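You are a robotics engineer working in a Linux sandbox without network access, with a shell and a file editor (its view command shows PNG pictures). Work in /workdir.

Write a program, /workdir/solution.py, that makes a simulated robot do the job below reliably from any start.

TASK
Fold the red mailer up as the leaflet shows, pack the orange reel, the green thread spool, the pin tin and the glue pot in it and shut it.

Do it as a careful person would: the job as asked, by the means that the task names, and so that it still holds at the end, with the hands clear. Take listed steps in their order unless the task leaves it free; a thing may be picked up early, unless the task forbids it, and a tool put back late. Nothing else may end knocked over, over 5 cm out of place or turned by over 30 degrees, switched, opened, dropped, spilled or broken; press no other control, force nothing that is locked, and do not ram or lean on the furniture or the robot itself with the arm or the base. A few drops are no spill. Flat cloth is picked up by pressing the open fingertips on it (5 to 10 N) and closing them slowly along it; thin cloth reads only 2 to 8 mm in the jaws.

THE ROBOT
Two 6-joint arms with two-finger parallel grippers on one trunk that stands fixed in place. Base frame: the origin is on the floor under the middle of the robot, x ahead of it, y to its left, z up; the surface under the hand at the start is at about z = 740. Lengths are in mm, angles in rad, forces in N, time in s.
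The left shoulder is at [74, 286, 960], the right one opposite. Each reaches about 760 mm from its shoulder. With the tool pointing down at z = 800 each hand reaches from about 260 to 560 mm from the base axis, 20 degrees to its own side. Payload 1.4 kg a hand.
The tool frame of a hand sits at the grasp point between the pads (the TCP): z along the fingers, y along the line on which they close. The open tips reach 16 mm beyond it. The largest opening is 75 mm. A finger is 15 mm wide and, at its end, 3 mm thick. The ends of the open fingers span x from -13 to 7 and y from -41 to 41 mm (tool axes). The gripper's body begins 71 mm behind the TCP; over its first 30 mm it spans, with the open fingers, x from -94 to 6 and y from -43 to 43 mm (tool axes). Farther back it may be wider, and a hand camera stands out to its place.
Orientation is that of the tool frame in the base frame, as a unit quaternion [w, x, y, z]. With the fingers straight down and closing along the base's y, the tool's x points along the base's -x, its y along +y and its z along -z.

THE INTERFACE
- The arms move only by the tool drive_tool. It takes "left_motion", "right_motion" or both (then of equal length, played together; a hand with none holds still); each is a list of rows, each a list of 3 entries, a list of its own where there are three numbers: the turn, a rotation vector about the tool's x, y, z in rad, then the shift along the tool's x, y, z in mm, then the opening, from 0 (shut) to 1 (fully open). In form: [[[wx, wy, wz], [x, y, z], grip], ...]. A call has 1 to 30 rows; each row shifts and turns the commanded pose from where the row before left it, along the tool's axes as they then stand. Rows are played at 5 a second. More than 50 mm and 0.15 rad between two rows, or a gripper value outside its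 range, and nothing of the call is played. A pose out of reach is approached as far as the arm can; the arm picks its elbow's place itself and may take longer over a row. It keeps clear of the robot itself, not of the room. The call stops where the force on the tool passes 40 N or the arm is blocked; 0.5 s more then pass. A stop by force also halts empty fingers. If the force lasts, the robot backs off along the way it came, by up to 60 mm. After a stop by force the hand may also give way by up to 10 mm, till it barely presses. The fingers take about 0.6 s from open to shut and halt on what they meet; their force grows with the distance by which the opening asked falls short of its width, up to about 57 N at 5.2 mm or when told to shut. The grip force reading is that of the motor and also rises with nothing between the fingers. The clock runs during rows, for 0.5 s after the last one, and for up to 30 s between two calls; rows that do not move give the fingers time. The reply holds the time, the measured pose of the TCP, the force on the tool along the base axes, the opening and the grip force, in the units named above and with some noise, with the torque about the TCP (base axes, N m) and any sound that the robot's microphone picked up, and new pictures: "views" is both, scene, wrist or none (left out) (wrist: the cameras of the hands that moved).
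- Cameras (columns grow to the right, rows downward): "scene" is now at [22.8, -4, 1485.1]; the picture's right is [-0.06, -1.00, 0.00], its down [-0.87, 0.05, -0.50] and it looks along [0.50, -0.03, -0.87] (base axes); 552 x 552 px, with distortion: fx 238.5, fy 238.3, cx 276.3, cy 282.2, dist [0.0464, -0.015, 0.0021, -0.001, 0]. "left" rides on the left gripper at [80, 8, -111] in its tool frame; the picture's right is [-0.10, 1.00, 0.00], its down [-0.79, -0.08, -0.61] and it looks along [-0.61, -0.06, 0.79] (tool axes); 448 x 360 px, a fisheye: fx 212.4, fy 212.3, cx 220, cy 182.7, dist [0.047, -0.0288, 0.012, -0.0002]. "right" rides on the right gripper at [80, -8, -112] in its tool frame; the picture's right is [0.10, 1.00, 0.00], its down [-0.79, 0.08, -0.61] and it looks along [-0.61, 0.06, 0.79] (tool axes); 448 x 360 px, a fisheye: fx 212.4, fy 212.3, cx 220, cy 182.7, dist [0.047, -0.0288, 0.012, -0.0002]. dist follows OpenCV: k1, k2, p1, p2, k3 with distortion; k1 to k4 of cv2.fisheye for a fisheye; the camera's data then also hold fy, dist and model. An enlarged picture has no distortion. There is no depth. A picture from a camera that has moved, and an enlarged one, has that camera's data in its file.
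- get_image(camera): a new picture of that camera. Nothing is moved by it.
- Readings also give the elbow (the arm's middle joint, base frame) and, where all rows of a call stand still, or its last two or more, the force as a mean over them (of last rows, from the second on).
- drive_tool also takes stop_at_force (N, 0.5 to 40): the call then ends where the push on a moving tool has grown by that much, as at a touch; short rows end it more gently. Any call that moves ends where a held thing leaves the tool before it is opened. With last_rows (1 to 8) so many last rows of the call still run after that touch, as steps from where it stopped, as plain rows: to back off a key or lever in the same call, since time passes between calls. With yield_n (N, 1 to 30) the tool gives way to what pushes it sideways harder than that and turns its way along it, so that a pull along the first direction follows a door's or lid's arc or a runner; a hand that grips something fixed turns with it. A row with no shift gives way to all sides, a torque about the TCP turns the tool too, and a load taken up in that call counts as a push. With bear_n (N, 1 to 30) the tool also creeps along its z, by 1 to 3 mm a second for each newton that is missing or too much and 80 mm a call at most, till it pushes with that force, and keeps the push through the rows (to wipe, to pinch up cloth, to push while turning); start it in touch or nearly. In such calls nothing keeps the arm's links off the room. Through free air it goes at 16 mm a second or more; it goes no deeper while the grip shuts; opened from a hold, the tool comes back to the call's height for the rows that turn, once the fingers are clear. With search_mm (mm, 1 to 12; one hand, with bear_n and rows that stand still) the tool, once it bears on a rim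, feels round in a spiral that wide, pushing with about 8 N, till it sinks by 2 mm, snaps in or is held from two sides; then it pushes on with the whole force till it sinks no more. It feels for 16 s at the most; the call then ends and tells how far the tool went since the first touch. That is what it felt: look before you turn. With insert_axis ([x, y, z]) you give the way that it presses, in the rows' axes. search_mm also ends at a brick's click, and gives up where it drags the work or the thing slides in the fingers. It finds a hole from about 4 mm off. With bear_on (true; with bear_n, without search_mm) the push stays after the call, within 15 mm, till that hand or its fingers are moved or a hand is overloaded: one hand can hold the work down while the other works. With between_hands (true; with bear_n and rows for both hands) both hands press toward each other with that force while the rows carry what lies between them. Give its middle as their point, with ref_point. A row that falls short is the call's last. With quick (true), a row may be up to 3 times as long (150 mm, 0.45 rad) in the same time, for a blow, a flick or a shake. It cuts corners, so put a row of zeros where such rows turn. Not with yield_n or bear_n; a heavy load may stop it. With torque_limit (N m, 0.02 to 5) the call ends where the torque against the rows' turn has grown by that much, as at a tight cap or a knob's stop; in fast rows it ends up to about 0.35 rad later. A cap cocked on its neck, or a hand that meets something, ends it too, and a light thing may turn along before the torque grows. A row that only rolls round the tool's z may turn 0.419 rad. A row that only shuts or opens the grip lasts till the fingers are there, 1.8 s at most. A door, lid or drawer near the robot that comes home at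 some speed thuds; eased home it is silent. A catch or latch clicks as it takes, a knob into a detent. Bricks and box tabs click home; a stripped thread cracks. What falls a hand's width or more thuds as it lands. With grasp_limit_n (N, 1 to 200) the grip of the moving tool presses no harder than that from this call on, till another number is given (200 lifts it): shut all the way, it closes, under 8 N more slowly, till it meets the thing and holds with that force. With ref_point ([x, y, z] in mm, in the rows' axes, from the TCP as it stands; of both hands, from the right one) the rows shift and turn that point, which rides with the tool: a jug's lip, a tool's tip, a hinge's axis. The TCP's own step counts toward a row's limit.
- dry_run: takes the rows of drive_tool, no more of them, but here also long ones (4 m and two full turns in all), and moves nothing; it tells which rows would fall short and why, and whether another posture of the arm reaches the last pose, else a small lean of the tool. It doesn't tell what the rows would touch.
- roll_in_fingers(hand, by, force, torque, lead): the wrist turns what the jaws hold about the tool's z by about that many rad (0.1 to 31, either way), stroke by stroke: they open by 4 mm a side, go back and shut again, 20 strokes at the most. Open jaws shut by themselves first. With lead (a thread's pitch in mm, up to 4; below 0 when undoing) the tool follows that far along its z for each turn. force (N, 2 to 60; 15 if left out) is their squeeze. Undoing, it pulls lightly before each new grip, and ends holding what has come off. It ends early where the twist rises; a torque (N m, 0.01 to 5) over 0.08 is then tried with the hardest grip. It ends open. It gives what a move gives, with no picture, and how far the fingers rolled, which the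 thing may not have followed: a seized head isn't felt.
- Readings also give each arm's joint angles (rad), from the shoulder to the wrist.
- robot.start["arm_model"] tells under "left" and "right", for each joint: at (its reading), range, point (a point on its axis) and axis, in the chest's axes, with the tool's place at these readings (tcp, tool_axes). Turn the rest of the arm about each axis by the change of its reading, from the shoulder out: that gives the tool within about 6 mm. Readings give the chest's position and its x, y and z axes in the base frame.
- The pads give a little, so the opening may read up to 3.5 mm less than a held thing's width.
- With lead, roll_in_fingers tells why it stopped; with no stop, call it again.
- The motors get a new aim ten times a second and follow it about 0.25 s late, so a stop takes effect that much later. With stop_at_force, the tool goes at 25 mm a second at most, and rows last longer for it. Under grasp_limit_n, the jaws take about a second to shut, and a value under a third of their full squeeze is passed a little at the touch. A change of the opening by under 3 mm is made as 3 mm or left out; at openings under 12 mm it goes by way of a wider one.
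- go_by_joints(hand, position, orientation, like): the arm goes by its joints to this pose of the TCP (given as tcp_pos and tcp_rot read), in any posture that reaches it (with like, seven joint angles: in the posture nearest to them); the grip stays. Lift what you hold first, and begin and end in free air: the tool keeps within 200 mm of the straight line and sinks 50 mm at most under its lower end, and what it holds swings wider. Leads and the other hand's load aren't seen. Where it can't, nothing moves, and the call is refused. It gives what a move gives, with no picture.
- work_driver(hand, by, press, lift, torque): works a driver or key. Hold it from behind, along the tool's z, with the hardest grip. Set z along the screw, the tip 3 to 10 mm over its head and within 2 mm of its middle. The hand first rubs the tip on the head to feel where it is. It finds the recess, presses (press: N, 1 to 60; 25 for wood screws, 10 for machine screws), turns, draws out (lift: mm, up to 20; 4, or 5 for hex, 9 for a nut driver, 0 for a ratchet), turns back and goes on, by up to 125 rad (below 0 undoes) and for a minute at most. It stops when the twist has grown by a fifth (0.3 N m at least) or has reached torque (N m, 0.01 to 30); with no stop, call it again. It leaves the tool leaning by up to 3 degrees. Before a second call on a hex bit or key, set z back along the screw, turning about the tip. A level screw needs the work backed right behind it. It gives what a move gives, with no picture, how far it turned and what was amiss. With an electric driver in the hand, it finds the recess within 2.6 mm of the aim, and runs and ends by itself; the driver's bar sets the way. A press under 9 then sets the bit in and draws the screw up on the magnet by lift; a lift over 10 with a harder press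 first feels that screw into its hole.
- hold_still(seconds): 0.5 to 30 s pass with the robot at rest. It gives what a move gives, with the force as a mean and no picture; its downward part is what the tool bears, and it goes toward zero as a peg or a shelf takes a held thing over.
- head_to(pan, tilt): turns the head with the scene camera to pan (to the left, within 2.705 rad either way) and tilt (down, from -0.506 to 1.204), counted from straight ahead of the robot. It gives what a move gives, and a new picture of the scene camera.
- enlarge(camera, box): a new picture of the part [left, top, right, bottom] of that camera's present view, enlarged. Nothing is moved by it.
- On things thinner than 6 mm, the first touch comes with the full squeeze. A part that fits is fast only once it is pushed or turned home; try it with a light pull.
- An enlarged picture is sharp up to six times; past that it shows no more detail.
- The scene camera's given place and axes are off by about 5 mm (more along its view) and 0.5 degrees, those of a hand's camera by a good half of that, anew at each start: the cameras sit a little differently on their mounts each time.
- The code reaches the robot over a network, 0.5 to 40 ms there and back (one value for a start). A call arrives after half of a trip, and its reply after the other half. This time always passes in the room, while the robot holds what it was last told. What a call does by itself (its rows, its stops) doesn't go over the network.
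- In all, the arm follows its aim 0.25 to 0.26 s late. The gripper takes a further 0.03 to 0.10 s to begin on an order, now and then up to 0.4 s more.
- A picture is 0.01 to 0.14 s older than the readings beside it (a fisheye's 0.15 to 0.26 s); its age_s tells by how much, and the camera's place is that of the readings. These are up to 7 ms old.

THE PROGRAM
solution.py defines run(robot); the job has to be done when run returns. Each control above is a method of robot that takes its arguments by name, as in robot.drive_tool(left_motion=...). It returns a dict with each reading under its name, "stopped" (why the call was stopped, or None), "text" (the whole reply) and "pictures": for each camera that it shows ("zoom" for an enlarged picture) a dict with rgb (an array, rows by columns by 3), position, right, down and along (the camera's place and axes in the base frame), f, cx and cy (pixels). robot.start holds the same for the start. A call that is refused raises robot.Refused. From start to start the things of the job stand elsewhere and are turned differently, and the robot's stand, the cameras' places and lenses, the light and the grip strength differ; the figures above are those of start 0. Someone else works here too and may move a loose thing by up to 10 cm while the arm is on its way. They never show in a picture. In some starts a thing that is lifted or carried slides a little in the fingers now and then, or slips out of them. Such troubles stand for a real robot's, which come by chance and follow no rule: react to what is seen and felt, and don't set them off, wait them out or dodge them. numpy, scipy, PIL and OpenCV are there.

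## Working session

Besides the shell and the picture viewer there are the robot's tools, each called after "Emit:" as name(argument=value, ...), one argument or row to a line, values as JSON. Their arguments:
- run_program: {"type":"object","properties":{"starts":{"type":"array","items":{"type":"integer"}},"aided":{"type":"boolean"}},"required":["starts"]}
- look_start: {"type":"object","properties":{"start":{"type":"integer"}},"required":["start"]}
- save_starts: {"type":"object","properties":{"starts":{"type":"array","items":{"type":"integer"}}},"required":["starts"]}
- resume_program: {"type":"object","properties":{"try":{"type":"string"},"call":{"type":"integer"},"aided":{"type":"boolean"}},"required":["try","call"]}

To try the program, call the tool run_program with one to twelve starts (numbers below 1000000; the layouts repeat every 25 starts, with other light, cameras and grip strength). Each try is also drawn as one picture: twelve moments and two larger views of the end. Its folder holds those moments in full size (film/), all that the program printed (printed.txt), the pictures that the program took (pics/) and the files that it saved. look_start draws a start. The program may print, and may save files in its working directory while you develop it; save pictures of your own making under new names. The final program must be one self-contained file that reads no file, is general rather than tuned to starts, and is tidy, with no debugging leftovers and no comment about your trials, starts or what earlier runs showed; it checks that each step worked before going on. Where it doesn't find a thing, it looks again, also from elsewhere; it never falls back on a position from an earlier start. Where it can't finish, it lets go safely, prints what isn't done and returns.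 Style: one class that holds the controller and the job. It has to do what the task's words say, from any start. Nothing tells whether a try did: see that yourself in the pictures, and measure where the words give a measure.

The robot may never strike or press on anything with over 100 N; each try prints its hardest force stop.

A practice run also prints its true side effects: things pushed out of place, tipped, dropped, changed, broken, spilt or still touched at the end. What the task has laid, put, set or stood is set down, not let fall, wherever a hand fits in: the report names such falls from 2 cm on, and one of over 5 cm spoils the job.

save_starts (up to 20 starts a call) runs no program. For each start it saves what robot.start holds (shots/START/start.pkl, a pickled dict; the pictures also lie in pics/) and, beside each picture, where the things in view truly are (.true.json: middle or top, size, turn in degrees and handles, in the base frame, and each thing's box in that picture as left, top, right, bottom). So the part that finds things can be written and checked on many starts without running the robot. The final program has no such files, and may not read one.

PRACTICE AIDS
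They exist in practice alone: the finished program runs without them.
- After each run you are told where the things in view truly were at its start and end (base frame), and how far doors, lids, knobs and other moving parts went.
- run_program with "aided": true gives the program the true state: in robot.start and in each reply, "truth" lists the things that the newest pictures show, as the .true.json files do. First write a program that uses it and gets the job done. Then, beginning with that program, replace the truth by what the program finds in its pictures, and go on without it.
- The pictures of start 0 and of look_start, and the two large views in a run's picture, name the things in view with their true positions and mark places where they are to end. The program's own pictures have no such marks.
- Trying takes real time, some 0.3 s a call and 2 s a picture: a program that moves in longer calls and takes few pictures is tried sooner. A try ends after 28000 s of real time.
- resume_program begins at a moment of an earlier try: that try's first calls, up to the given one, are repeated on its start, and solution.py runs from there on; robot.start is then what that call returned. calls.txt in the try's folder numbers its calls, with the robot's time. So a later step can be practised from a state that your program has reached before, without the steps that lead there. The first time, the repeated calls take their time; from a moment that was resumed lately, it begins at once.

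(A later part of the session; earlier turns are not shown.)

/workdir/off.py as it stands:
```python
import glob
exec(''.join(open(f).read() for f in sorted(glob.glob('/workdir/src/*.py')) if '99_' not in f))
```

```bash
cd /workdir && cat src/30_ctrl* src/60_fold*
```

```text
class Setback(Exception):
    """A step did not go as planned."""


class MailerPacker:
    """Controller for the two soft arms, and the job itself."""

    def __init__(self, robot):
        self.robot = robot
        self.calls = 0  #DBG
        self.truth = {}  #DBG
        self.logfile = open('log.txt', 'w')  #DBG
        self.trace = []  #DBG
        self.arms = {hand: SimpleNamespace(model=arm_model(hand, np.zeros(18)), way=np.zeros(6), adrift=True)
                     for hand in HANDS}
        self.heard = ''
        self.read(robot.start)
        for hand, arm in self.arms.items():
            arm.command = arm.read
            self.take_over(hand)
        self.pose = None
        self.folds = dict(FLAT)
        self.head_error = np.zeros(6)
        self.head = None

    # ---------------------------------------------------------------- talking to the robot

    def log(self, *words):  #DBG
        print(f'#{self.calls}', *words, file=self.logfile, flush=True)  #DBG

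    def read(self, reply):
        self.reply = reply
        for hand, arm in self.arms.items():
            if hand + '_tcp_pos' in reply:
                w, x, y, z = reply[hand + '_tcp_rot']
                arm.read = np.array(reply[hand + '_tcp_pos']), Rotation.from_quat([x, y, z, w]).as_matrix()
                arm.q = np.delete(reply[hand + '_joint angles'], 2)
                arm.force = np.array(reply[hand + '_contact_force'])
                arm.width = reply[hand + '_opening']
        for t in reply.get('truth') or []: self.truth[t['name']] = t  #DBG
        extra = [l for l in reply['text'].split('\n') if l.strip() and not l.startswith(('left_', 'right_', 'chest', 'head pan', 'clock', 'left joints allow', 'right joints allow', 'stops so far'))]  #DBG
        if self.calls and (extra or reply.get('stopped')) and 'left_tcp_pos' in reply and 'cx and cy' not in reply['text']: self.log('!!', ' | '.join(extra)[:170])  #DBG
        return reply

    def call(self, name, **arguments):
        self.calls += 1  #DBG
        return self.read(getattr(self.robot, name)(**arguments))

    def true_pose(self, hand):
        arm = self.arms[hand]
        return true_pose(hand, arm.model, arm.q, arm.way, torques(hand, arm.q)[0])

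    def fingertip(self, hand, finger=0):
        tcp, tool = self.true_pose(hand)
        return tcp + tool @ [0, finger * self.arms[hand].width / 2, TIP]

    def take_over(self, hand):
        """Plan on from where the arm is read to be."""
        arm = self.arms[hand]
        arm.goal = stop(self.fingertip(hand), self.true_pose(hand)[1], arm.width if arm.width > 3 else 0)
        arm.turning_point = self.posture(hand, arm.goal)[0]

    # ---------------------------------------------------------------- moving

    def posture(self, hand, goal):
        """True joint angles at a goal, and by how much they keep within their ranges."""
        model = self.arms[hand].model
        return joints_for(hand, model.seat.T @ (tcp_of(goal) - model.shift), model.seat.T @ goal.tool)

    def command_for(self, hand, goal):
        """The pose to command so that the tool truly gets to the goal and pushes as the goal asks."""
        arm = self.arms[hand]
        q, margin = self.posture(hand, goal)
        self.worst = min(getattr(self, 'worst', 1), margin)  #DBG
        moved = np.abs(q - arm.turning_point) > 0.002
        arm.way = np.where(moved, np.sign(q - arm.turning_point), arm.way)
        arm.turning_point = np.where(moved, q, arm.turning_point)
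        weight, load = torques(hand, q, goal.push)
        tcp, tool = chain(hand, q + load / STIFFNESS)[:2]
        load /= max(1, np.linalg.norm(tcp - tcp_of(goal)) / 115, np.linalg.norm(between(tool, goal.tool)) / 0.4)
        lag = (BACKLASH + FRICTION + LOAD_FRICTION * np.abs(weight - load)) * arm.way
        q = q - arm.model.zero - DROOP + lag + load / STIFFNESS - FLEX * (weight - load)
        arm.asked = np.clip(q, JOINT_MIN + 0.01, JOINT_MAX - 0.01)
        return chain(hand, arm.asked)[:2]

    def play(self, paths, rest=1, **options):
        """Send each hand through its goals, one row a goal."""
        self.worst = 1  #DBG
        rows = {hand: [] for hand in paths}
        for goals in zip(*paths.values()):
            aims = {hand: self.command_for(hand, goal) for hand, goal in zip(paths, goals)}
            parts = 1 + int(max(max(np.linalg.norm(aim[0] - self.arms[hand].command[0]) / 49,
                                    np.linalg.norm(between(self.arms[hand].command[1], aim[1])) / 0.148)
                                for hand, aim in aims.items()))
            for hand, goal in zip(paths, goals):
                arm = self.arms[hand]
                (place, tool), aim = arm.command, aims[hand]
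                twist, shift = between(tool, aim[1]) / parts, (aim[0] - place) / parts
                for _ in range(parts):
                    rows[hand].append([twist.tolist(), (tool.T @ shift).tolist(), goal.opening / OPEN])
                    tool = tool @ turn(twist)
                arm.command, arm.goal = aim, goal
        if self.worst < 0: self.log('!! margin', list(paths), round(self.worst, 2))  #DBG
        for hand_rows in rows.values():
            hand_rows += [[[0.0] * 3, [0.0] * 3, hand_rows[-1][2]]] * rest
        for first in range(0, len(hand_rows), 30):
            reply = self.call('drive_tool', **{hand + '_motion': rows[hand][first:first + 30] for hand in rows},
                              **options)
            self.heard += reply['text']
            if reply['stopped'] or 'out of reach' in reply['text']:
                for hand in HANDS if reply['stopped'] else paths:
                    self.arms[hand].command, self.arms[hand].adrift = self.arms[hand].read, True
                    self.take_over(hand)
                raise Setback(reply['stopped'] or 'a hand fell short of its way')
        for hand in paths: a = self.arms[hand]; self.trace.append((self.calls, hand, a.asked, a.q, a.way, a.goal.push, a.force))  #DBG

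    def move(self, step=20.0, rest=1, **ways):
        """Move hands in straight lines through waypoints, in step with each other; step is in mm a row."""
        ways = {hand: [self.arms[hand].goal] + (way if isinstance(way, list) else [way])
                for hand, way in ways.items()}
        paths = {hand: [] for hand in ways}
        for index in range(1, max(map(len, ways.values()))):
            legs = {hand: (way[min(index - 1, len(way) - 1)], way[min(index, len(way) - 1)])
                    for hand, way in ways.items()}
            length = max(max(np.linalg.norm(blend(first, second, 0).point - second.point),
                             120 * np.linalg.norm(between(first.tool, second.tool)),
                             2.5 * np.linalg.norm(second.push - first.push),
                             0.5 * abs(second.opening - first.opening)) for first, second in legs.values())
            count = max(1, int(np.ceil(length / step)))
            for hand, leg in legs.items():
                paths[hand] += [blend(*leg, (row + 1) / count) for row in range(count)]
        self.play(paths, rest)

    def swing(self, rest=1, **goals):
        """Move hands to goals along straight lines in joint space; for free air."""
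        ends = {hand: [self.posture(hand, goal)[0] for goal in (self.arms[hand].goal, goals[hand])] for hand in goals}
        count = 1 + int(max(np.abs((last - first) * [13, 13, 13, 9, 9, 8]).max() for first, last in ends.values()))
        paths = {hand: [] for hand in goals}
        for hand, (first, last) in ends.items():
            model = self.arms[hand].model
            for row in range(1, count):
                tcp, tool = chain(hand, first + (last - first) * row / count)[:2]
                paths[hand].append(stop(model.seat @ (tcp + TIP * tool[:, 2]) + model.shift, model.seat @ tool,
                                        goals[hand].opening))
            paths[hand].append(goals[hand])
        self.play(paths, rest)
        for hand in goals:
            if self.arms[hand].adrift:
                self.anchor(hand, goals[hand])

    def follow(self, hand, goals, step=5.0, limit=40.0):
        """Move a hand through goals against a resistance, aiming further each time by what it fell short."""
        lead = np.zeros(3)
        for goal in goals:
            self.move(step, **{hand: self.altered(goal, lead, push=goal.push)})
            short = goal.point - self.fingertip(hand, goal.finger)
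            self.log('  follow', spin(self.pose[2]).T @ -short, 'lead', spin(self.pose[2]).T @ lead, self.told())  #DBG
            lead = lead + 0.5 * short
            lead /= max(1, np.linalg.norm(lead) / limit)

    def anchor(self, hand, goal):
        """Tie the reckoned command to the robot's own again, at a goal in free air."""
        arm = self.arms[hand]
        arm.command, arm.goal, arm.adrift = self.command_for(hand, goal), goal, False
        x, y, z, w = Rotation.from_matrix(arm.command[1]).as_quat().tolist()
        self.call('go_by_joints', hand=hand, position=arm.command[0].tolist(), orientation=[w, x, y, z])

    def parked(self, hand):
        return stop([290, 520 * SIDE[hand], TABLE + 190], pointing(45 * SIDE[hand], 0))

    # ---------------------------------------------------------------- folding

    def beside(self, hand, out, up, tilt, opening=0.0, finger=0, inward=0.0, lift=0.0, ahead=0.0, roll=90, veer=0,
               forward=0.0, lean=0):
        """A waypoint in line with the box's edges: out toward the hand's own side, and ahead, of the box's middle.

        The hand leans inward, turned forward by veer. With roll 90 its fingers are one behind the other,
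        the outer one being finger 1; with roll 0 they are side by side.
        """
        side, axes = SIDE[hand], spin((self.pose[2] + 45) % 90 - 45)
        return stop(self.at([0, 0, 0]) + axes @ [ahead, side * out, up],
                    axes @ pointing(side * (veer - 90), tilt, -side * roll) @ turn([0, -np.radians(lean), 0]), opening,
                    axes @ [forward, -side * inward, lift], side * finger)

    def on_arc(self, hand, hinge, angle, radius, tilt, squeeze=0.0, drive=0.0, **options):
        """A waypoint on an arc round a hinge (out, up), pushing toward the hinge (squeeze) and along the arc (drive)."""
        cos, sin = np.cos(np.radians(angle)), np.sin(np.radians(angle))
        return self.beside(hand, hinge[0] + radius * cos, hinge[1] + radius * sin, tilt,
                           inward=squeeze * cos + drive * sin, lift=drive * cos - squeeze * sin, **options)

    def polar(self, hand, hinge, finger=0):
        """Angle and radius of a fingertip about a hinge (out, up)."""
        side, axes = SIDE[hand], spin((self.pose[2] + 45) % 90 - 45)
        _, out, up = axes.T @ (self.fingertip(hand, side * finger) - self.at([0, 0, 0])) * [1, side, 1] - [0, *hinge]
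        return np.degrees(np.arctan2(up, out)), np.hypot(out, up)

    def pry(self, hand, hinge, length, need, squeeze=15.0, ahead=0.0, let_go=True):
        """Crease a flat panel up by the friction of a fingertip on its edge; need is the force that this takes."""
        def goal(angle, squeeze, drive, radius=length - 2):
            return self.on_arc(hand, (hinge, 2), angle, radius, 15, squeeze, drive, opening=24, finger=1, ahead=ahead)

        self.land(60, **{hand: goal(-2, 0, -4, length + 9)})
        self.move(3, rest=0, **{hand: [goal(-2, 5, -4), goal(-2, squeeze, -4)]})
        self.move(3, **{hand: [goal(2, squeeze, need / 2), goal(12, squeeze, need)]})
        for _ in range(6):
            angle, radius = self.polar(hand, (hinge, 2), 1)
            self.where(hand, f'pry {angle:.0f} {radius:.1f}')  #DBG
            if angle > 42 or radius < length - 9:
                break
            self.move(4, **{hand: goal(angle + 13, squeeze * np.interp(angle, [10, 40], [0.93, 0.67]), need + 1.2)})
        if let_go:
            self.move(5, **{hand: [goal(angle, 0, need), goal(angle, 0, 0, length + 8), goal(20, 0, 0, length + 22)]})

    def crush(self, hand, hinge, until, tilt, ahead=0.0):
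        """Press a panel that leans inward further down, harder and harder, till it is folded that far."""
        for press in (7, 9, 11, 13, 15, 18):
            goal = self.on_arc(hand, hinge, until + 4, 48, tilt, ahead=ahead)
            self.move(4, **{hand: self.altered(goal, push=(0, 0, -press))})
            self.where(hand, f'crush {self.polar(hand, hinge)[0] % 360:.0f}'); self.peek()  #DBG
            if self.polar(hand, hinge)[0] % 360 > until - 4:
                break

    def hold(self, hand, out, tilt, ahead=0.0, brace=3.0):
        """Hold the card down under shut fingers."""
        self.land(**{hand: self.beside(hand, out, CARD, tilt, lift=-25, ahead=ahead)})
        self.move(4, rest=0, **{hand: self.beside(hand, out, CARD, tilt, lift=-25, ahead=ahead, inward=brace)})

    def lift_flap(self):
        """Crease the tuck flap up a little, so that a finger gets under the lid."""
        self.hold('left', -165, 40, brace=6)
        self.pry('right', 225.2, 52.8, 3.2)
        self.rise(*HANDS)
        self.stand_back()
        self.folds['flap'] = 25
        self.survey({'flap': 40})

    def raise_walls(self):
        """Fold the front and the back wall well past upright, so that they stay up."""
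        def front(angle, radius, tilt=35, drive=0.0):
            return self.on_arc('left', (56.5, 2), angle, radius, tilt, 0, drive, ahead=-25)

        def back(angle, radius, tilt, drive=0.0):
            return self.on_arc('right', (56.5, 2), angle, radius, tilt, 0, drive)

        self.hold('right', 30, 45, -25)
        self.pry('left', 56.5, 58.5, 4.5, ahead=-25)
        self.move(8, rest=0, left=[front(8, 76), front(6, 50)])
        self.move(5, left=[front(25, 47, 35, 4), front(50, 47, 40, 4), front(75, 47, 50, 4), front(100, 47, 58, 4),
                           front(120, 48, 62, 4), front(140, 49, 62, 7)])
        self.move(4, left=self.altered(front(152, 46, 62), push=(0, 0, -9)))
        self.where('left', 'pressed'); self.peek()  #DBG
        self.rise('right')
        self.where('left', 'alone'); self.peek()  #DBG
        flap = np.radians(self.folds['flap'])
        depth = 163 + 52.8 * (np.cos(flap) - 0.55 * np.sin(flap))
        self.land(right=back(0.5, 232, 54))
        for way in ([back(0.5, depth, 54), back(7, depth - 10, 64, 1), back(20, 172, 68, 1.3)],
                    [back(35, 155, 68, 1.3), back(50, 145, 68, 1.3), back(70, 120, 62, 1.5), back(85, 80, 55, 2)],
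                    [back(98, 52, 50, 3), back(115, 48, 42, 4)], [back(134, 47, 32, 5)]):
            self.move(6, right=way)
            self.where('right', 'raise'); self.peek()  #DBG
        self.move(6, right=self.altered(back(138, 46, 28), push=(0, 0, -6)))
        self.move(10, left=[front(135, 49, 62, 1), front(105, 48, 62), front(70, 48, 62), front(20, 130, 55)])
        self.peek()  #DBG
        self.crush('right', (56.5, 2), 155, 28)
        self.move(8, rest=0, right=[back(130, 50, 38, 1), back(100, 52, 48), back(70, 56, 50), back(50, 130, 45)])
        self.rise('left')
        self.stand_back()
        self.folds.update({'front': 88, 'back': 88, **{ear: -18 for ear in EARS}})
        self.survey({'back': 30, 'front': 20, **{ear: 20 for ear in EARS}})

    def carry(self, target):
        """Take the box by its front wall and slide it to a pose, in as many grips as the wrist needs."""
        def grip(pose, roll):
            return stop(spin(pose[2]) @ [0, -56.5, 30] + [*pose[:2], TABLE], pointing(pose[2], 0, roll), 0)

        for _ in range(4):
            wanted = np.r_[target[:2] - self.pose[:2], wrap(target[2] - self.pose[2])]
            if np.abs(wanted / [10, 12, 4]).max() < 1:
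                return True
            poses = np.linspace(self.pose, self.pose + wanted, 10)
            ways = [list(takewhile(lambda goal: self.posture('left', goal)[1] > 0.1,
                                   (grip(pose, roll) for pose in poses))) for roll in (0, 180)]
            way = max(ways, key=len)
            self.swing(rest=0, left=self.altered(way[0], (-30, 170, 60), opening=40))
            self.move(15, left=[self.altered(way[0], (0, 0, 50), opening=40), self.altered(way[0], opening=40)])
            self.move(10, rest=2, left=way[0])
            self.where('left', 'gripped'); self.peek()  #DBG
            self.pose = poses[len(way) - 1]
            self.move(10, left=[self.altered(goal, (0, 0, 1)) for goal in way])
            self.move(10, left=self.altered(way[-1], opening=30))
            self.move(15, rest=0, left=[self.altered(way[-1], (0, 0, 50), opening=30),
                                        self.altered(way[-1], (-30, 170, 60), opening=30)])
            self.stand_back('left')
            self.survey({'back': 10})
        return False

    def aside(self, hand, goal):
        """A waypoint level with a goal, but out at the hand's own side of the box."""
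        return self.altered(goal, (0, 230 * SIDE[hand] + self.pose[1] - goal.point[1], 0))

    def pin_floor(self, hand, out, veer=90, brace=0.0):
        """Hold the box down by its floor, reaching in over the front wall."""
        goal = self.beside(hand, out, CARD, 35, lift=-22, roll=0, veer=veer, ahead=10)
        self.swing(rest=0, **{hand: self.aside(hand, self.drawn_back(goal, 80))})
        self.move(rest=0, **{hand: self.drawn_back(goal, 80)})
        self.move(12, rest=0, **{hand: self.altered(goal, (0, 0, 10))})
        self.move(4, **{hand: [self.altered(goal), goal]})
        self.move(4, **{hand: self.beside(hand, out, CARD, 35, lift=-22, roll=0, veer=veer, ahead=10, inward=brace)})
        self.where(hand, 'hold')  #DBG
        self.survey()

    def withdraw(self, hand):
        """Take a hand out of the box and stand back with both."""
        self.rise(hand, by=80)
        self.move(rest=0, **{hand: self.aside(hand, self.arms[hand].goal)})
        self.stand_back()

    def turn_ears(self, hand):
        """Sweep both ears on this hand's side inward, well past square, while the other hand holds the floor."""
        def goal(end, angle, radius, drive=0.0, up=18.0):
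            cos, sin = np.cos(np.radians(angle)), np.sin(np.radians(angle))
            return self.beside(hand, 90 + radius * cos, up, 57, inward=drive * sin, forward=-end * drive * cos,
                               ahead=end * (56.5 - radius * sin), veer=np.clip(angle, 0, 42 if end > 0 else 10))

        other = OTHER[hand]
        self.pin_floor(other, 30)
        for end, name in ((1, 'back ear'), (-1, 'front ear')):
            self.swing(rest=0, **{hand: goal(end, -20, 130, up=70)})
            self.move(15, rest=0, **{hand: [goal(end, -35, 85), goal(end, -55, 48)]})
            self.follow(hand, [goal(end, angle, 36, np.clip(angle / 20 + 1, 0, 1.5))
                               for angle in (-25, 0, 22, 44, 66, 88, 108, 126, 138, 144 + 2 * end)])
            self.where(hand, 'ear'); self.peek()  #DBG
            self.folds[name, -SIDE[hand]] = 82
            self.move(10, rest=0, **{hand: [goal(end, 115, 40), goal(end, 80, 40), goal(end, 40, 45),
                                            goal(end, 10, 130, up=70)]})
        self.withdraw(other)
        self.survey()

    def crease_inner(self, hand):
        """Fold the inner wall on this hand's side back onto the outer one, so that it stays square to it."""
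        def inner(angle, radius, tilt, opening, squeeze):
            return self.on_arc(hand, (157, 3), angle, radius, tilt, squeeze, 2, opening=opening, finger=1,
                               lean=np.interp(angle, [50, 110], [0, 22]))

        self.pin_floor(OTHER[hand], 42, 78, 3)
        self.pry(hand, 159, 58, 2.5, 10, let_go=False)
        self.follow(hand, [inner(70, 53, 18, 30, 1), inner(86, 50, 28, 50, 0), inner(102, 48, 38, 66, 0)]
                    + [inner(angle, 46, 45, 70, 0) for angle in (118, 134, 148, 160, 168)])
        self.where(hand, 'crushed'); self.peek()  #DBG
        self.move(8, **{hand: [self.altered(inner(angle, 46, 45, 70, 0)) for angle in (135, 105, 75, 45)]})

    def roll_side(self, hand):
        """Raise the outer wall on this hand's side, and roll the inner wall over the ears till its tabs click."""
        def outer(angle, radius, tilt=45, opening=70, squeeze=0.0, drive=0.0, lean=0):
            return self.on_arc(hand, (93.3, 2), angle, radius, tilt, squeeze, drive, opening=opening, finger=1,
                               lean=lean, ahead=-5)

        self.move(8, **{hand: outer(3, 90)})
        for goal in (outer(0, 78, drive=-1), outer(0, 70, drive=-1), outer(0, 64, squeeze=2, drive=-1), outer(0, 64, squeeze=4, drive=-1), outer(0, 64, squeeze=6, drive=0)):
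            self.move(3, **{hand: goal})
            self.where(hand, 'corner'); self.log(self.arms[hand].q - self.arms[hand].asked, self.reply[hand + '_moment'], self.told()); self.where(OTHER[hand])  #DBG
        self.follow(hand, [outer(12, 58, squeeze=6, drive=2), outer(25, 52, squeeze=3, drive=2, lean=10)])
        self.where(hand, 'under'); self.peek()  #DBG
        self.follow(hand, [outer(45, 48, drive=3, lean=20), outer(65, 46, drive=3, lean=28),
                           outer(80, 44, drive=3, lean=28), outer(87, 42, drive=3, lean=28)])
        self.where(hand, 'up'); self.peek()  #DBG
        self.follow(hand, [outer(87, 34, 30, 55, drive=2, lean=28), outer(87, 26, 20, 44, drive=1, lean=28)])
        self.where(hand, 'over'); self.peek()  #DBG
        self.follow(hand, [outer(86, 20, 12, 30, lean=28), outer(85, 16, 6, 18, lean=28)])
        self.where(hand, 'down'); self.peek()  #DBG
        self.move(4, rest=3, **{hand: self.beside(hand, 90, 18, 4, 0, lean=28, ahead=-5)})
        self.where(hand, 'pinched'); self.peek()  #DBG
        self.move(6, **{hand: self.beside(hand, 90, 18, 4, 40, lean=28, ahead=-5)})
        self.where(hand, 'opened'); self.peek()  #DBG
        self.rise(hand, by=70)
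        self.move(rest=0, **{hand: self.aside(hand, self.arms[hand].goal)})
        self.withdraw(OTHER[hand])
        self.peek()  #DBG
```

```bash
cd /workdir && cat src/20_vis* src/40_see* src/50_blank*
```

```text
def camera(picture):
    """A picture with its camera as the robot gives it."""
    left, _, right = np.linalg.svd(np.column_stack([picture['right'], picture['down'], picture['along']]))
    return SimpleNamespace(rgb=picture['rgb'], place=np.array(picture['position'], float), axes=left @ right,
                           focal=np.array([picture['f'], picture.get('fy', picture['f'])]),
                           centre=np.array([picture['cx'], picture['cy']]),
                           dist=picture.get('dist'), fisheye=picture.get('model') == 'fisheye')


def placed(view, place, axes):
    return SimpleNamespace(**{**vars(view), 'place': place, 'axes': axes})


def nudged(view, change):
    """The view with its camera shifted (mm) and turned (rad) along the base axes."""
    return placed(view, view.place + change[:3], turn(change[3:]) @ view.axes)


def project(view, points):
    local = (np.asarray(points, float) - view.place) @ view.axes
    if view.fisheye:
        radius = np.linalg.norm(local[..., :2], axis=-1, keepdims=True) + 1e-9
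        angle = np.minimum(np.arctan2(radius, local[..., 2:]), 1.6)
        flat = local[..., :2] / radius * angle * np.polyval([*view.dist[::-1], 1], angle ** 2)
    else:
        flat = local[..., :2] / np.maximum(local[..., 2:], 1)
        if view.dist is not None:
            k1, k2, p1, p2, k3 = view.dist
            square = (flat ** 2).sum(-1, keepdims=True)
            flat = flat * (np.polyval([k3, k2, k1, 1], square) + 2 * flat @ [[p2], [p1]]) + square * [p2, p1]
    return view.centre + view.focal * flat


def ray(view, pixels):
    """Directions in the base frame in which the pixels look."""
    flat = (np.asarray(pixels, float) - view.centre) / view.focal
    if view.fisheye:
        radius = angle = np.linalg.norm(flat, axis=-1, keepdims=True) + 1e-9
        for _ in range(6):
            angle = radius / np.polyval([*view.dist[::-1], 1], angle ** 2)
        return np.concatenate([flat / radius * np.sin(angle), np.cos(angle)], -1) @ view.axes.T
    for _ in range(1 if view.dist is None else 6):
        way = np.concatenate([flat, np.ones_like(flat[..., :1])], -1) @ view.axes.T
        flat = flat - (project(view, view.place + 100 * way) - pixels) / view.focal
    return way


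def on_level(view, pixels, height):
    """The points at this height over the table that the pixels show."""
    way = ray(view, pixels)
    return view.place + way * (TABLE + height - view.place[2]) / np.minimum(way[..., 2:], -1e-6)


def sample(image, pixels):
    return cv2.remap(image, pixels[..., 0].astype('f4'), pixels[..., 1].astype('f4'), cv2.INTER_LINEAR)


def colours(view):
    """Warmth (log red/green), yellowness (log green/blue) and lightness of each pixel, less those of the table."""
    red, green, blue = np.log(cv2.GaussianBlur(view.rgb.astype('f4'), (0, 0), 0.7) + 2).transpose(2, 0, 1)
    tones = np.dstack([red - green, green - blue, green])
    table = (tones[..., 0] < 0.42) & (tones[..., 1] > 0.17) & (tones[..., 1] < 0.55) & (green > 3.5)
    tones -= np.median(tones[table], 0) if table.sum() > 500 else np.array([0.13, 0.32, 4.8], 'f4')
    view.tones = tones
    view.card = tones[..., 0] - 0.5 * tones[..., 1] > 0.4
    view.bare = ~view.card & (tones[..., 1] > -0.13) & (tones[..., 2] > -0.9)
    return view


def card_outline(spacing=5.0):
    """Points along the edges of every panel, on both faces, each with a second point a little further along."""
    edges = {}
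    for name, (_, _, outline) in PANELS.items():
        pairs = []
        for first, second in zip(outline, np.roll(outline, -1, 0)):
            length = np.linalg.norm(second - first)
            way = (second - first) / length
            for distance in np.linspace(3, length - 3, int(length / spacing)) if length > 12 else []:
                pairs += [[[*(first + (distance + ahead) * way), z] for ahead in (0, 1)] for z in (0, CARD)]
        edges[name] = np.array(pairs)
    return edges


EDGES = card_outline()


def edge_points(pose, folds):
    return np.vstack([EDGES[name] @ axes.T + origin for name, (axes, origin) in panel_frames(pose, folds).items()])


def corners(pose, folds, heights=(0, CARD)):
    """The corners of each panel's faces in the base frame."""
    return [np.insert(PANELS[name][2], 2, z, 1) @ axes.T + origin
            for name, (axes, origin) in panel_frames(pose, folds).items() for z in heights]


def silhouette(view, pose, folds, scale=1.0):
    """The mailer as it would show in the view, drawn at the given scale."""
    mask = np.zeros([int(size * scale) for size in view.rgb.shape[:2]], 'u1')
    faces = corners(pose, folds)
    if view.fisheye:
        faces = [np.linspace(face, np.roll(face, -1, 0), 6, False, axis=1).reshape(-1, 3) for face in faces]
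    pixels = np.round(8 * (scale * (project(view, np.vstack(faces)) + 0.5) - 0.5)).astype('i4')
    for face in np.split(pixels, np.cumsum([len(face) for face in faces])[:-1]):
        cv2.fillPoly(mask, [face], 1, shift=3)
    return mask


def rim_points(view, pose, folds):
    """Which edge points lie on the silhouette's rim; their pixels and outward normals."""
    pairs = project(view, edge_points(pose, folds))
    pixels, along = pairs[:, 0], pairs[:, 1] - pairs[:, 0]
    normals = along[:, ::-1] * [1, -1] / (np.linalg.norm(along, axis=1, keepdims=True) + 1e-9)
    mask = silhouette(view, pose, folds).astype('f4')
    cover = sample(mask, pixels[:, None] + np.array([[-6], [-2.5], [2.5], [6]]) * normals[:, None])
    behind, ahead = cover[:, :2].mean(1), cover[:, 2:].mean(1)
    normals *= np.sign(behind - ahead)[:, None]
    twin = np.arange(len(pixels)) ^ 1
    chosen = (np.abs(behind - ahead) > 0.95) & (((pixels - pixels[twin]) * normals).sum(1) >= 0)
    return chosen, pixels[chosen], normals[chosen]


def find_edges(view, pixels, normals, reach):
    """Where card turns to bare table along these normals, and along which of them it does."""
    steps = np.arange(-reach - 4, reach + 4.01, 0.5)
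    lines = pixels[:, None] + steps[None, :, None] * normals[:, None]
    card, bare = sample(view.card.astype('f4'), lines), sample(view.bare.astype('f4'), lines)
    light = sample(np.exp(view.tones[..., 2]), lines)
    rise = np.maximum(light[:, 5:-3] - light[:, 3:-5], 0)
    score = rise * (card[:, :-8] > 0.5) * (bare[:, 8:] > 0.5) * np.exp(-0.5 * (steps[4:-4] / reach) ** 2)
    weight = rise ** 2 * (np.abs(np.arange(rise.shape[1]) - score.argmax(1)[:, None]) <= 3) + 1e-9
    return pixels + (weight @ steps[4:-4] / weight.sum(1))[:, None] * normals, score.max(1) > 0


def fit_rim(scene_of, spread, reaches):
    """Changes, each about its spread at most, that lay the mailer's rim on the picture's.

    scene_of(changes) gives the view, the pose and the folds. Also tells how many rim points fit, and their share.
    """
    change = np.zeros(len(spread))
    for reach in reaches:
        view, pose, folds = scene_of(change)
        chosen, pixels, normals = rim_points(view, pose, folds)
        if len(pixels) == 0:
            return change, 0, 0.0
        edges, found = find_edges(view, pixels, normals, reach)

        def misfit(trial):
            view, pose, folds = scene_of(trial)
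            offsets = (project(view, edge_points(pose, folds)[chosen, 0]) - edges) * normals
            return np.r_[offsets[found].sum(1), trial / spread]

        result = least_squares(misfit, change, loss='soft_l1', f_scale=max(0.5, reach / 8), x_scale=spread,
                               max_nfev=8)
        change = result.x
    close = (np.abs(result.fun[:-len(spread)]) < 1.5).sum()
    return change, close, close / max(found.sum(), 1)


def find_apex(view, guess):
    """The top of the dark fingertip near a pixel of an enlarged hand picture."""
    left, top = np.maximum(guess.astype(int) - 45, 0)
    patch = cv2.GaussianBlur(view.rgb[top:top + 100, left:left + 90, 0].astype('f4'), (0, 0), 0.8)
    dark, light = np.percentile(patch[-15:], 10), np.median(patch[:40])
    _, labels, stats, _ = cv2.connectedComponentsWithStats((patch < (dark + light) / 2).astype('u1'))
    if light < 1.4 * dark or len(stats) < 2:
        return None
    rows, columns = np.nonzero(labels == 1 + stats[1:, cv2.CC_STAT_AREA].argmax())
    return np.array([left + columns[rows <= rows.min() + 3].mean(), top + rows.min()]) if rows.min() > 2 else None


    # ---------------------------------------------------------------- seeing

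    def at(self, point):
        """A point of the box frame in the base frame."""
        return spin(self.pose[2]) @ point + [self.pose[0], self.pose[1], TABLE]

    def overview(self):
        self.head = camera(self.call('get_image', camera='scene')['pictures']['scene'])
        return colours(nudged(self.head, self.head_error))

    def close_up(self, points, margin=20):
        """An enlarged picture from the head that takes in these points."""
        pixels = project(nudged(self.head, self.head_error), points)
        half = min(np.ptp(pixels, axis=0).max() / 2 + margin, 270)
        middle = np.clip((pixels.min(0) + pixels.max(0)) / 2, half, len(self.head.rgb) - half)
        box = [int(value) for value in (*(middle - half), *(middle + half))]
        picture = self.call('enlarge', camera='scene', box=box)['pictures']['zoom']
        return colours(nudged(camera(picture), self.head_error))

    def find_blank(self):
        """Find the flat blank anywhere on the table."""
        view = self.overview()
        grid = np.stack(np.meshgrid(np.arange(60, 900, 4.0), np.arange(-700, 700, 4.0), [TABLE + CARD]), -1)[:, :, 0]
        card = (sample(view.card.astype('f4'), project(view, grid)) > 0.5).astype('u1')
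        _, labels, stats, _ = cv2.connectedComponentsWithStats(card)
        if stats[1:, cv2.CC_STAT_AREA].max(initial=0) < 3000:
            return False
        middle = grid[labels == 1 + stats[1:, cv2.CC_STAT_AREA].argmax()].mean(0)
        poses = [np.r_[(middle - spin(yaw) @ [0, 57, 0])[:2], yaw] for yaw in range(-180, 180, 3)]
        self.pose = max(poses, key=lambda pose: (silhouette(view, pose, FLAT) * (view.card - 0.5)).sum())
        self.survey()
        return self.align_head()

    def align_head(self):
        """Correct the head camera so that its last picture shows the flat blank where it is known to lie."""
        change, count, share = fit_rim(lambda trial: (nudged(self.view, trial), self.pose, FLAT),
                                       np.array([8, 8, 8, 0.01, 0.01, 0.01]), (20, 10, 6, 4, 3))
        self.head_error = self.head_error + change
        self.log('head', self.head_error[:3], np.degrees(self.head_error[3:]), count, round(share, 2))  #DBG
        return count > 120 and share > 0.85

    def survey(self, loose=None, view=None):
        """Look where the mailer is now, and how far the loose panels are folded, each within its given range.

        Tells whether that fits the picture well.
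        """
        loose = loose or {}
        view = view or self.close_up(np.vstack(corners(self.pose, self.folds)), 30)
        evidence = cv2.resize(view.card.astype('f4') - view.bare, None, fx=0.25, fy=0.25, interpolation=cv2.INTER_AREA)
        ranges = np.array([50, 50, 25, *loose.values()], float)

        def state(change):
            folds = {**self.folds, **{name: self.folds[name] + part for name, part in zip(loose, change[3:])}}
            return self.pose + change[:3], folds

        def overlap(change):
            return (silhouette(view, *state(change), 0.25) * evidence).sum() - 10 * ((change / ranges) ** 2).sum()

        rough = np.zeros(len(ranges))
        for size in (1.0, 1.0, 0.4, 0.4, 0.15):
            for step in np.diag(ranges) * size / 5:
                rough = max((rough + count * step for count in range(-5, 6)), key=overlap)
        fine, count, share = fit_rim(lambda change: (view, *state(rough + change)), ranges / 5, (10, 6, 4, 3))
        self.pose, self.folds = state(rough + fine)
        self.pose[2] = wrap(self.pose[2])
        self.view = view
        self.log('survey', self.pose, {k: round(float(self.folds[k])) for k in loose}, count, round(share, 2), self.told(loose))  #DBG
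        return count > 60 and share > 0.7

    def told(self, names=()):  #DBG
        m = self.truth.get('red mailer')  #DBG
        return '' if not m else f"| true {m['centre'][:2]} {m['yaw']} t{m['tilt']} " + ' '.join(f"{''.join(w[0] + ('' if w[0] not in 'fl' else w[1]) for w in t['name'].split()[2:])}={t['now']:.0f}" for t in self.reply.get('truth') or [] if 'now' in t and abs(t['now']) > 1.5)  #DBG

    # ---------------------------------------------------------------- calibrating

    def viewpoint(self, hand, place, heading, tilt):
        """A goal at this place and lean, rolled so that the hand's camera sees the blank."""
        def merit(goal):
            sight = self.at([0, 50, 0]) - goal.point - goal.tool @ [80, 0, -127]
            return goal.tool @ [-0.45, 0, 0.89] @ sight / np.linalg.norm(sight) - 9 * (self.posture(hand, goal)[1] < 0.2)

        return max((stop(place, pointing(heading, tilt, roll)) for roll in range(-180, 180, 10)), key=merit)

    def hand_view(self, hand, picture=None):
        """A picture from a hand, with its camera where it truly is."""
        arm = self.arms[hand]
        view = on_hand(camera(picture or self.call('get_image', camera=hand)['pictures'][hand]), arm.read, arm.model)
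        tcp, tool = self.true_pose(hand)
        return colours(placed(view, tcp + tool @ view.place, tool @ view.axes))

    def sight_fingertips(self, hand):
        """The rays along which the hand's camera sees its open fingertips, in the tool frame as it is given."""
        picture = self.call('enlarge', camera=hand, box=[140, 110, 300, 240])['pictures']['zoom']
        view = on_hand(camera(picture), self.arms[hand].read, arm_model(hand, np.zeros(18)))
        apexes = [find_apex(view, project(view, APEX * [1, finger, 1])) for finger in (1, -1)]
        if all(apex is not None for apex in apexes):
            return view.place, ray(view, apexes) / np.linalg.norm(ray(view, apexes), axis=1, keepdims=True)

    def sight_blank(self, hand):
        """Where the hand's camera is, going by the blank in its picture."""
        arm = self.arms[hand]
        picture = self.call('get_image', camera=hand)['pictures'][hand]
        view = self.hand_view(hand, picture)
        change, count, share = fit_rim(lambda trial: (nudged(view, trial), self.pose, FLAT),
                                       np.array([15, 15, 15, 0.1, 0.1, 0.1]), (36, 26, 16, 10, 6, 4, 3))
        if share < 0.95 or count < 120: self.log('sight', hand, change[:3], np.degrees(change[3:]), count, round(share, 2))  #DBG
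        if count > 80 and share > 0.85:
            seen = nudged(view, change)
            return SimpleNamespace(q=arm.q, way=arm.way, weight=torques(hand, arm.q)[0], read=arm.read,
                                   given=camera(picture), place=seen.place, axes=seen.axes)

    def fit_arms(self, sights, tips):
        """Fit both arms, their cameras' mounts and the blank's pose to what the hands have seen."""
        spread = np.r_[ARM_SPREAD, ARM_SPREAD, 8, 8, 0.7]
        pivot = self.at([0, 0, 0])

        def misfit(figures):
            parts, blank = [figures / spread], spin(figures[38])
            for hand, own in zip(HANDS, np.split(figures[:36], 2)):
                model = arm_model(hand, own)
                for place, rays in tips[hand]:
                    offsets = APEX * [[1, 1, 1], [1, -1, 1]] - place - model.mount_shift
                    parts.append(np.cross(offsets, rays @ model.mount_turn.T).ravel() / 0.25)
                for sight in sights[hand]:
                    tcp, tool = true_pose(hand, model, sight.q, sight.way, sight.weight)
                    mount = on_hand(sight.given, sight.read, model)
                    seen_tool = blank @ sight.axes @ mount.axes.T
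                    seen_tcp = pivot + blank @ (sight.place - pivot) + [*figures[36:38], 0] - seen_tool @ mount.place
                    parts += [seen_tcp - tcp, 200 * between(tool, seen_tool)]
            return np.concatenate(parts)

        result = least_squares(misfit, np.zeros(39), loss='soft_l1', f_scale=2, x_scale=spread, max_nfev=12)
        for hand, own in zip(HANDS, np.split(result.x[:36], 2)):
            self.arms[hand].model = arm_model(hand, own)
            self.take_over(hand)
        self.figures = result.x  #DBG
        return result.x[36:], np.sqrt(np.mean(result.fun[39:] ** 2))

    def calibrate(self):
        """Learn the errors of both arms and of all cameras from pictures of the flat blank."""
        sights, tips = {hand: [] for hand in HANDS}, {hand: [] for hand in HANDS}
        for hand in HANDS:
            side = SIDE[hand]
            for index, (x, y, z, heading, tilt) in enumerate(VIEWPOINTS):
                place = [x, side * y + 0.5 * self.pose[1], TABLE + z]
                self.swing(rest=2, **{hand: self.viewpoint(hand, place, side * heading, tilt)})
                sights[hand] += filter(None, [self.sight_blank(hand)])
                if len(tips[hand]) < 2:
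                    tips[hand] += filter(None, [self.sight_fingertips(hand)])
                if index in (0, 2) and sights[hand]:
                    self.fit_arms(sights, tips)
            self.swing(**{hand: self.parked(hand)})
        if min(map(len, sights.values())) < 5 or not all(tips.values()):
            return False
        before = self.pose
        if not self.survey() or np.abs(self.pose - before).max() > 1.5:
            return False
        correction, error = self.fit_arms(sights, tips)
        self.pose = before + correction
        for k in (0, 18): self.log('arm', np.degrees(self.figures[k:k + 6]), self.figures[k + 6:k + 9], np.degrees(self.figures[k + 9:k + 12]), self.figures[k + 12:k + 15])  #DBG
        self.log('calibrated', self.pose, 'error', round(error, 2))  #DBG
        return self.align_head() and error < 2

    # ---------------------------------------------------------------- placing the hands

    def boxed(self, point, heading, tilt, roll, opening=0.0, push=(0, 0, 0), finger=0):
        """A waypoint given in the box frame."""
        return stop(self.at(point), pointing(self.pose[2] + heading, tilt, roll), opening,
                    spin(self.pose[2]) @ push, finger)

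    def reaching(self, hand, point, least_tilt, **options):
        """A waypoint with the hand leaning away from its shoulder, no more than its reach calls for."""
        heading = np.degrees(np.arctan2(point[1] - 300 * SIDE[hand], point[0] - 60))
        for tilt in range(least_tilt, 54, 2):
            goal = stop(point, pointing(heading, tilt), **options)
            if self.posture(hand, goal)[1] > 0.1:
                break
        return goal

    @staticmethod
    def altered(goal, shift=(0, 0, 0), **changes):
        return stop(**{**vars(goal), 'point': goal.point + shift, 'push': (0, 0, 0), **changes})

    def drawn_back(self, goal, by):
        return self.altered(goal, [0, 0, 25] - by * goal.tool[:, 2])

    def land(self, over=100, **goals):
        """Bring hands down on their goals, fingers first, gently, and let them push as the goals ask."""
        self.swing(rest=0, **{hand: self.drawn_back(goal, over) for hand, goal in goals.items()})
        self.move(15, rest=0, **{hand: self.altered(goal, (0, 0, 12)) for hand, goal in goals.items()})
        self.move(4, **{hand: [self.altered(goal), goal] for hand, goal in goals.items()})

    def rise(self, *hands, by=100):
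        """Ease off and draw hands back, up and out of the work."""
        self.move(10, rest=0, **{hand: self.altered(self.arms[hand].goal, (0, 0, 6)) for hand in hands})
        self.move(22, rest=0, **{hand: self.drawn_back(self.arms[hand].goal, by) for hand in hands})

    def stand_back(self, *hands):
        self.swing(**{hand: self.parked(hand) for hand in hands or HANDS})

    def where(self, hand, tag=''):  #DBG
        a = self.arms[hand]; B = spin(self.pose[2]).T; p = self.fingertip(hand, a.goal.finger)  #DBG
        self.log(tag, hand[0], B @ (p - self.at([0, 0, 0])), 'e', B @ (p - a.goal.point), 'F', B @ a.force, 'w', a.width, *(['dq', np.round(1000 * (a.q - a.asked)).astype(int)] if np.linalg.norm(p - a.goal.point) > 9 else []))  #DBG

    def checkpoint(self, name):  #DBG
        state = {k: v for k, v in vars(self).items() if k not in ('robot', 'logfile', 'view', 'reply', 'trace')}  #DBG
        state['head'] = SimpleNamespace(**{**vars(self.head), 'rgb': np.zeros((len(self.head.rgb), 1, 1), 'u1')})  #DBG
        pickle.dump(state, open(f'ck_{name}.pkl', 'wb')); self.log('== checkpoint', name)  #DBG

    def restore(self):  #DBG
        import base64, zlib  #DBG
        vars(self).update(pickle.loads(zlib.decompress(base64.b64decode(STATE)))); self.read(self.robot.start); [setattr(a, 'adrift', False) for a in self.arms.values() if not hasattr(a, 'adrift')]  #DBG

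    def peek(self, tag=''):  #DBG
        self.close_up(np.vstack(corners(self.pose, self.folds)), 10); self.log(tag, self.told())  #DBG

    # ---------------------------------------------------------------- sliding the flat blank

    def slide_blank(self, target):
        """Slide and turn the flat blank to a pose, in strokes, under a fingertip of each hand."""
        spots = np.array([(x, y, CARD) for x in range(-195, 196, 15) for y in range(-90, 256, 15)
                          if (abs(x) < 75 or 100 < abs(x) < 125 and y < 100 or abs(x) > 100 and abs(y) < 35)])
        for _ in range(9):
            wanted = np.r_[target[:2] - self.pose[:2], wrap(target[2] - self.pose[2])]
            if np.abs(wanted / [14, 20, 5]).max() < 1:
                return True
            stroke = wanted / np.ceil(np.abs(wanted / [150, 150, 65]).max())
            shares = np.linspace(0, 1, 7)
            tracks = np.array([spots @ axes.T + origin for axes, origin in
                               (panel_frames(self.pose + share * stroke, FLAT)['floor'] for share in shares)])
            costs = [np.abs(tracks[..., :2] - [410, 110 * SIDE[hand]]).max(0) @ [1, 1]
                     + 1000 * (tracks[..., 0].min(0) < self.table_edge + 20) for hand in HANDS]
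            apart = (tracks[:, :, None, 1] - tracks[:, None, :, 1]).min(0)
            chosen = np.unravel_index(np.argmin(costs[0][:, None] + costs[1] + 1000 * (apart < 170)), apart.shape)
            ways = {}
            for hand, spot in zip(HANDS, chosen):
                track = tracks[:, spot]
                drags = np.gradient(track, axis=0)
                drags *= 5.5 / (np.linalg.norm(drags, axis=1, keepdims=True) + 0.3)
                ways[hand] = [self.reaching(hand, point, 20, opening=0, push=drag + [0, 0, -7])
                              for point, drag in zip(track, drags)]
            self.land(**{hand: self.altered(way[0], push=(0, 0, -7)) for hand, way in ways.items()})
            self.move(8, **ways)
            for _ in range(2):
                lags = {hand: (way[-1].point - self.fingertip(hand)) * [1, 1, 0] for hand, way in ways.items()}
                if max(map(np.linalg.norm, lags.values())) > 6:
                    self.move(4, **{hand: self.altered(self.arms[hand].goal, 0.8 * lag, push=ways[hand][-1].push)
                                    for hand, lag in lags.items()})
            self.pose = self.pose + stroke
            self.rise(*HANDS)
            self.stand_back()
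            if not (self.survey() or self.find_blank()):
                return False
        return False
```

```bash
cd /workdir && cat dry.py ex/p1.py mont.py && ls ex runs runs/036* start0/pics shots | head -120
```

```text
exec(open('/workdir/off.py').read())
import inspect
from scipy.spatial import cKDTree
def slab(sections, n=6):
    """sections: (z, x0, x1, y0, y1); surface samples"""
    pts=[]
    for a,b in zip(sections,sections[1:]):
        for t in np.linspace(0,1,int(abs(b[0]-a[0])/n)+2):
            z,x0,x1,y0,y1=np.array(a)+t*(np.array(b)-np.array(a))
            xs=np.linspace(x0,x1,int((x1-x0)/n)+2); ys=np.linspace(y0,y1,int(abs(y1-y0)/n)+2)
            pts+=[(x,y,z) for x in xs for y in (y0,y1)]+[(x,y,z) for y in ys for x in (x0,x1)]
    return np.array(pts)
FING=np.vstack([slab([(16,-3,7,0,3),(0,-13,7,0,6),(-30,-45,7,0,10),(-60,-85,6,0,8)]),slab([(0,-8,4,0,6),(-55,-30,4,0,36),(-70,-30,4,0,36)])])
BODY=slab([(-71,-94,6,-43,43),(-101,-94,6,-43,43)],8)
CAM=np.vstack([slab([(-105,72,100,-20,20),(-135,72,100,-20,20)],8),np.linspace((-20,0,-125),(70,0,-115),12)])
def rod(a,b,r):
    d=(b-a)/np.linalg.norm(b-a); u=np.cross(d,[.3,.5,.81]); u/=np.linalg.norm(u); v=np.cross(d,u)
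    t=np.linspace(0,2*np.pi,20,False)
    return (np.linspace(a,b,int(np.linalg.norm(b-a)/12)+2)[:,None]+r*(np.cos(t)[:,None]*u+np.sin(t)[:,None]*v)).reshape(-1,3)
def hull(hand,goal):
    q,m=joints_for(hand,tcp_of(goal),goal.tool); tcp,tool,P,A=chain(hand,q); tcp,tool=tcp_of(goal),goal.tool
    f=np.vstack([(FING+[0,goal.opening/2,0])*[1,s,1] for s in (1,-1)])
    W=lambda p:p@tool.T+tcp
    return m,q,{'finger':W(f[f[:,2]<-8]),'body':W(BODY),'cam':W(CAM),
      'wrist':np.vstack([rod(W(np.array([-44,0,-101.])),P[4],30),rod(P[4]-38*A[4]*SIDE[hand],P[4]+98*A[4]*SIDE[hand],33),rod(P[3]+20*A[4]*SIDE[hand],P[4]+70*A[4]*SIDE[hand],25),rod(P[3]-40*A[3],P[3]+40*A[3],34)]),'fore':rod(P[2],P[3],36)}
def gaps(pts,pose,folds):
    out={}
    for name,(axes,origin) in panel_frames(pose,folds).items():
        l=(pts-origin)@axes; o=cv2.convexHull(PANELS[name][2].astype('f4'))[:,0]; e=np.roll(o,-1,0)-o
        n=e[:,::-1]*[1,-1]/np.linalg.norm(e,axis=1,keepdims=True); n*=-np.sign(((o.mean(0)-o)*n).sum(1))[:,None]
        d=np.maximum((l[:,:2]@n.T-(o*n).sum(1)).max(1),0)
        out[name]=np.hypot(d,np.maximum(np.abs(l[:,2]-1.5)-1.5,0)).min()
    out['table']=pts[:,2].min()-TABLE
    return out
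def nm(k): return k if isinstance(k,str) else k[0]+'+-'[k[1]<0]
class Dry(MailerPacker):
    limit=8; skip=('floor',)
    def __init__(s,pose,**folds):
        s.calls=0; s.truth={}; s.heard=''; s.table_edge=300
        s.arms={h:SimpleNamespace(model=SimpleNamespace(seat=np.eye(3),shift=np.zeros(3)),goal=s.parked(h),width=3,adrift=False,force=np.zeros(3)) for h in HANDS}
        s.pose=np.array(pose,float); s.folds=dict(FLAT)
        for k in s.folds:
            n=(k if isinstance(k,str) else k[0]).split()[-1]
            if n in folds: s.folds[k]=folds[n]
    def log(s,*a): pass
    def told(s,*a): return ''
    def survey(s,*a,**k): return True
    def peek(s,*a): pass
    def where(s,*a): pass
    def checkpoint(s,*a): pass
    def call(s,*a,**k): return {}
    def fingertip(s,h,finger=0):
        g=s.arms[h].goal; return tcp_of(g)+g.tool@[0,finger*g.opening/2,TIP]
    def polar(s,*a,**k): return 45,58
    def check(s,h,g,worst):
        m,q,parts=hull(h,g)
        if m<worst.get(h[0]+'m',(9,))[0]: worst[h[0]+'m']=(m,int(np.minimum(q-JOINT_MIN,JOINT_MAX-q).argmin())+1)
        for p,pts in parts.items():
            for k,d in gaps(pts,s.pose,s.folds).items():
                if d<(s.limit if not s.swinging else 22) and k not in s.skip: key=f'{h[0]}.{p}/{nm(k)}'; worst[key]=min(worst.get(key,99),round(d))
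        return np.vstack(list(parts.values()))
    def play(s,paths,rest=1,**o):
        worst={}; s.swinging=inspect.stack()[1].function=='swing'
        for goals in zip(*paths.values()):
            for h,g in zip(paths,goals): s.arms[h].goal=g
            P={h:s.check(h,s.arms[h].goal,worst if h in paths else {}) for h in HANDS}
            d=cKDTree(P['left']).query(P['right'],distance_upper_bound=30)[0].min()
            if d<25: worst['arms']=min(worst.get('arms',99),round(d))
        fr=[f for f in inspect.stack()[1:] if f.function not in ('move','swing','play','land','rise','stand_back','follow')][0]
        ms={k:f'{v[0]:.2f}(j{v[1]})' for k,v in worst.items() if k in('lm','rm') and v[0]<0.1}
        rest={k:v for k,v in worst.items() if k not in('lm','rm')}
        if ms or rest: print(fr.function,fr.lineno,inspect.stack()[1].function,ms or '',str(rest).replace("'",''))
        return True
import itertools
def search(j,hand,states,grid,skip=(),top=6,need=0.15):
    """states(**p) yields (goal, folds-update); prints the best parameter sets by least clearance"""
    res=[]
    for vals in itertools.product(*grid.values()):
        p=dict(zip(grid,vals)); S=list(states(**p)); m=min(joints_for(hand,tcp_of(g),g.tool)[1] for g,_ in S)
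        if m<need: continue
        w=(99,'')
        for i,(g,f) in enumerate(S):
            parts=hull(hand,g)[2]; parts.pop('fore')
            for n,pts in parts.items():
                for k,d in gaps(pts,j.pose,{**j.folds,**f}).items():
                    if (n,k) not in skip and d<w[0]: w=(d,f'{n}/{nm(k)}@{i}')
            if len(res)>top and w[0]<res[top][0]: break
        res.append((round(float(w[0]),1),round(float(m),2),w[1],p)); res.sort(key=lambda r:-r[0])
    for r in res[:top]: print(r)

def overlay(png,items,out='/workdir/pics/m1.png',zoom=2):
    import json; from PIL import Image
    p=json.load(open(png[:-4]+'.json')); p['rgb']=np.array(Image.open(png).convert('RGB')); v=camera(p)
    im=cv2.resize((255*(p['rgb']/255)**.6).astype('u1'),None,fx=zoom,fy=zoom)
    for h,g in items:
        for c,pts in zip([(255,255,0),(0,255,0),(0,255,255),(255,0,255),(0,0,255)],hull(h,g)[2].values()):
            for u in project(v,pts)[::2]*zoom: cv2.circle(im,tuple(u.astype(int).tolist()),1,c,-1)
    Image.fromarray(im).save(out)

def run(robot):
    j=MailerPacker(robot); j.restore()
    try:
        j.crease_inner('right'); j.checkpoint('L'); np.set_printoptions(precision=3)
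        j.roll_side('right'); j.checkpoint('side1')
    except Setback as e: j.peek()
import sys,glob,os
from PIL import Image,ImageDraw
# usage: mont.py run pattern[,pattern] cols size
run=sorted(glob.glob('/workdir/runs/*'))[-1] if sys.argv[1]=='last' else sorted(glob.glob('/workdir/runs/'+sys.argv[1]+'*'))[-1]
fs=sorted(sum([glob.glob(run+'/pics/'+p+'.png')+glob.glob(run+'/'+p+'.png') for p in sys.argv[2].split(',')],[]))
cols=int(sys.argv[3]); S=int(sys.argv[4])
if len(sys.argv)>5: fs=eval('fs['+sys.argv[5]+']')
ims=[Image.open(f).convert('RGB') for f in fs]
H=max(int(m.size[1]*S/m.size[0]) for m in ims)
W=Image.new('RGB',(S*cols,H*((len(fs)+cols-1)//cols)))
for i,(f,m) in enumerate(zip(fs,ims)):
    m=m.resize((S,int(m.size[1]*S/m.size[0])),Image.LANCZOS).point(lambda v:int(255*(v/255)**0.7))
    ImageDraw.Draw(m).text((3,3),os.path.basename(f)[:-4],fill=(0,255,255))
    W.paste(m,((i%cols)*S,(i//cols)*H))
W.save('/workdir/pics/m1.png'); print(run,len(fs),W.size)
ex:
c1.py
c2.py
d1.py
p1.py
p2.py

runs:
003_start24
004_start24
005_start17
005_start24
006_start24
006_start49
007_start24
008_start24
009_start24
010_start24
011_start24
012_start24
013_start24
014_start0
014_start13
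014_start2
014_start20
015_start0
015_start20
016_start24
017_start24
018_start24
019_start24
020_start24
021_start24
022_start24
023_start24
024_start24
025_start24
026_start24
027_start24
028_start24
029_start24
030_start24
031_start24
032_start24
033_start24
034_start24
035_start24
036_start24

runs/036_start24:
calls.txt
film
film.png
log.txt
pics
printed.txt
solution.py

shots:
0
1
10
11
12
13
14
15
16
17
18
19
2
20
21
22
23
24
3
4
5
6
7
8
9

start0/pics:
000_left.json
000_left.png
000_right.json
000_right.png
000_scene.json
000_scene.png
```

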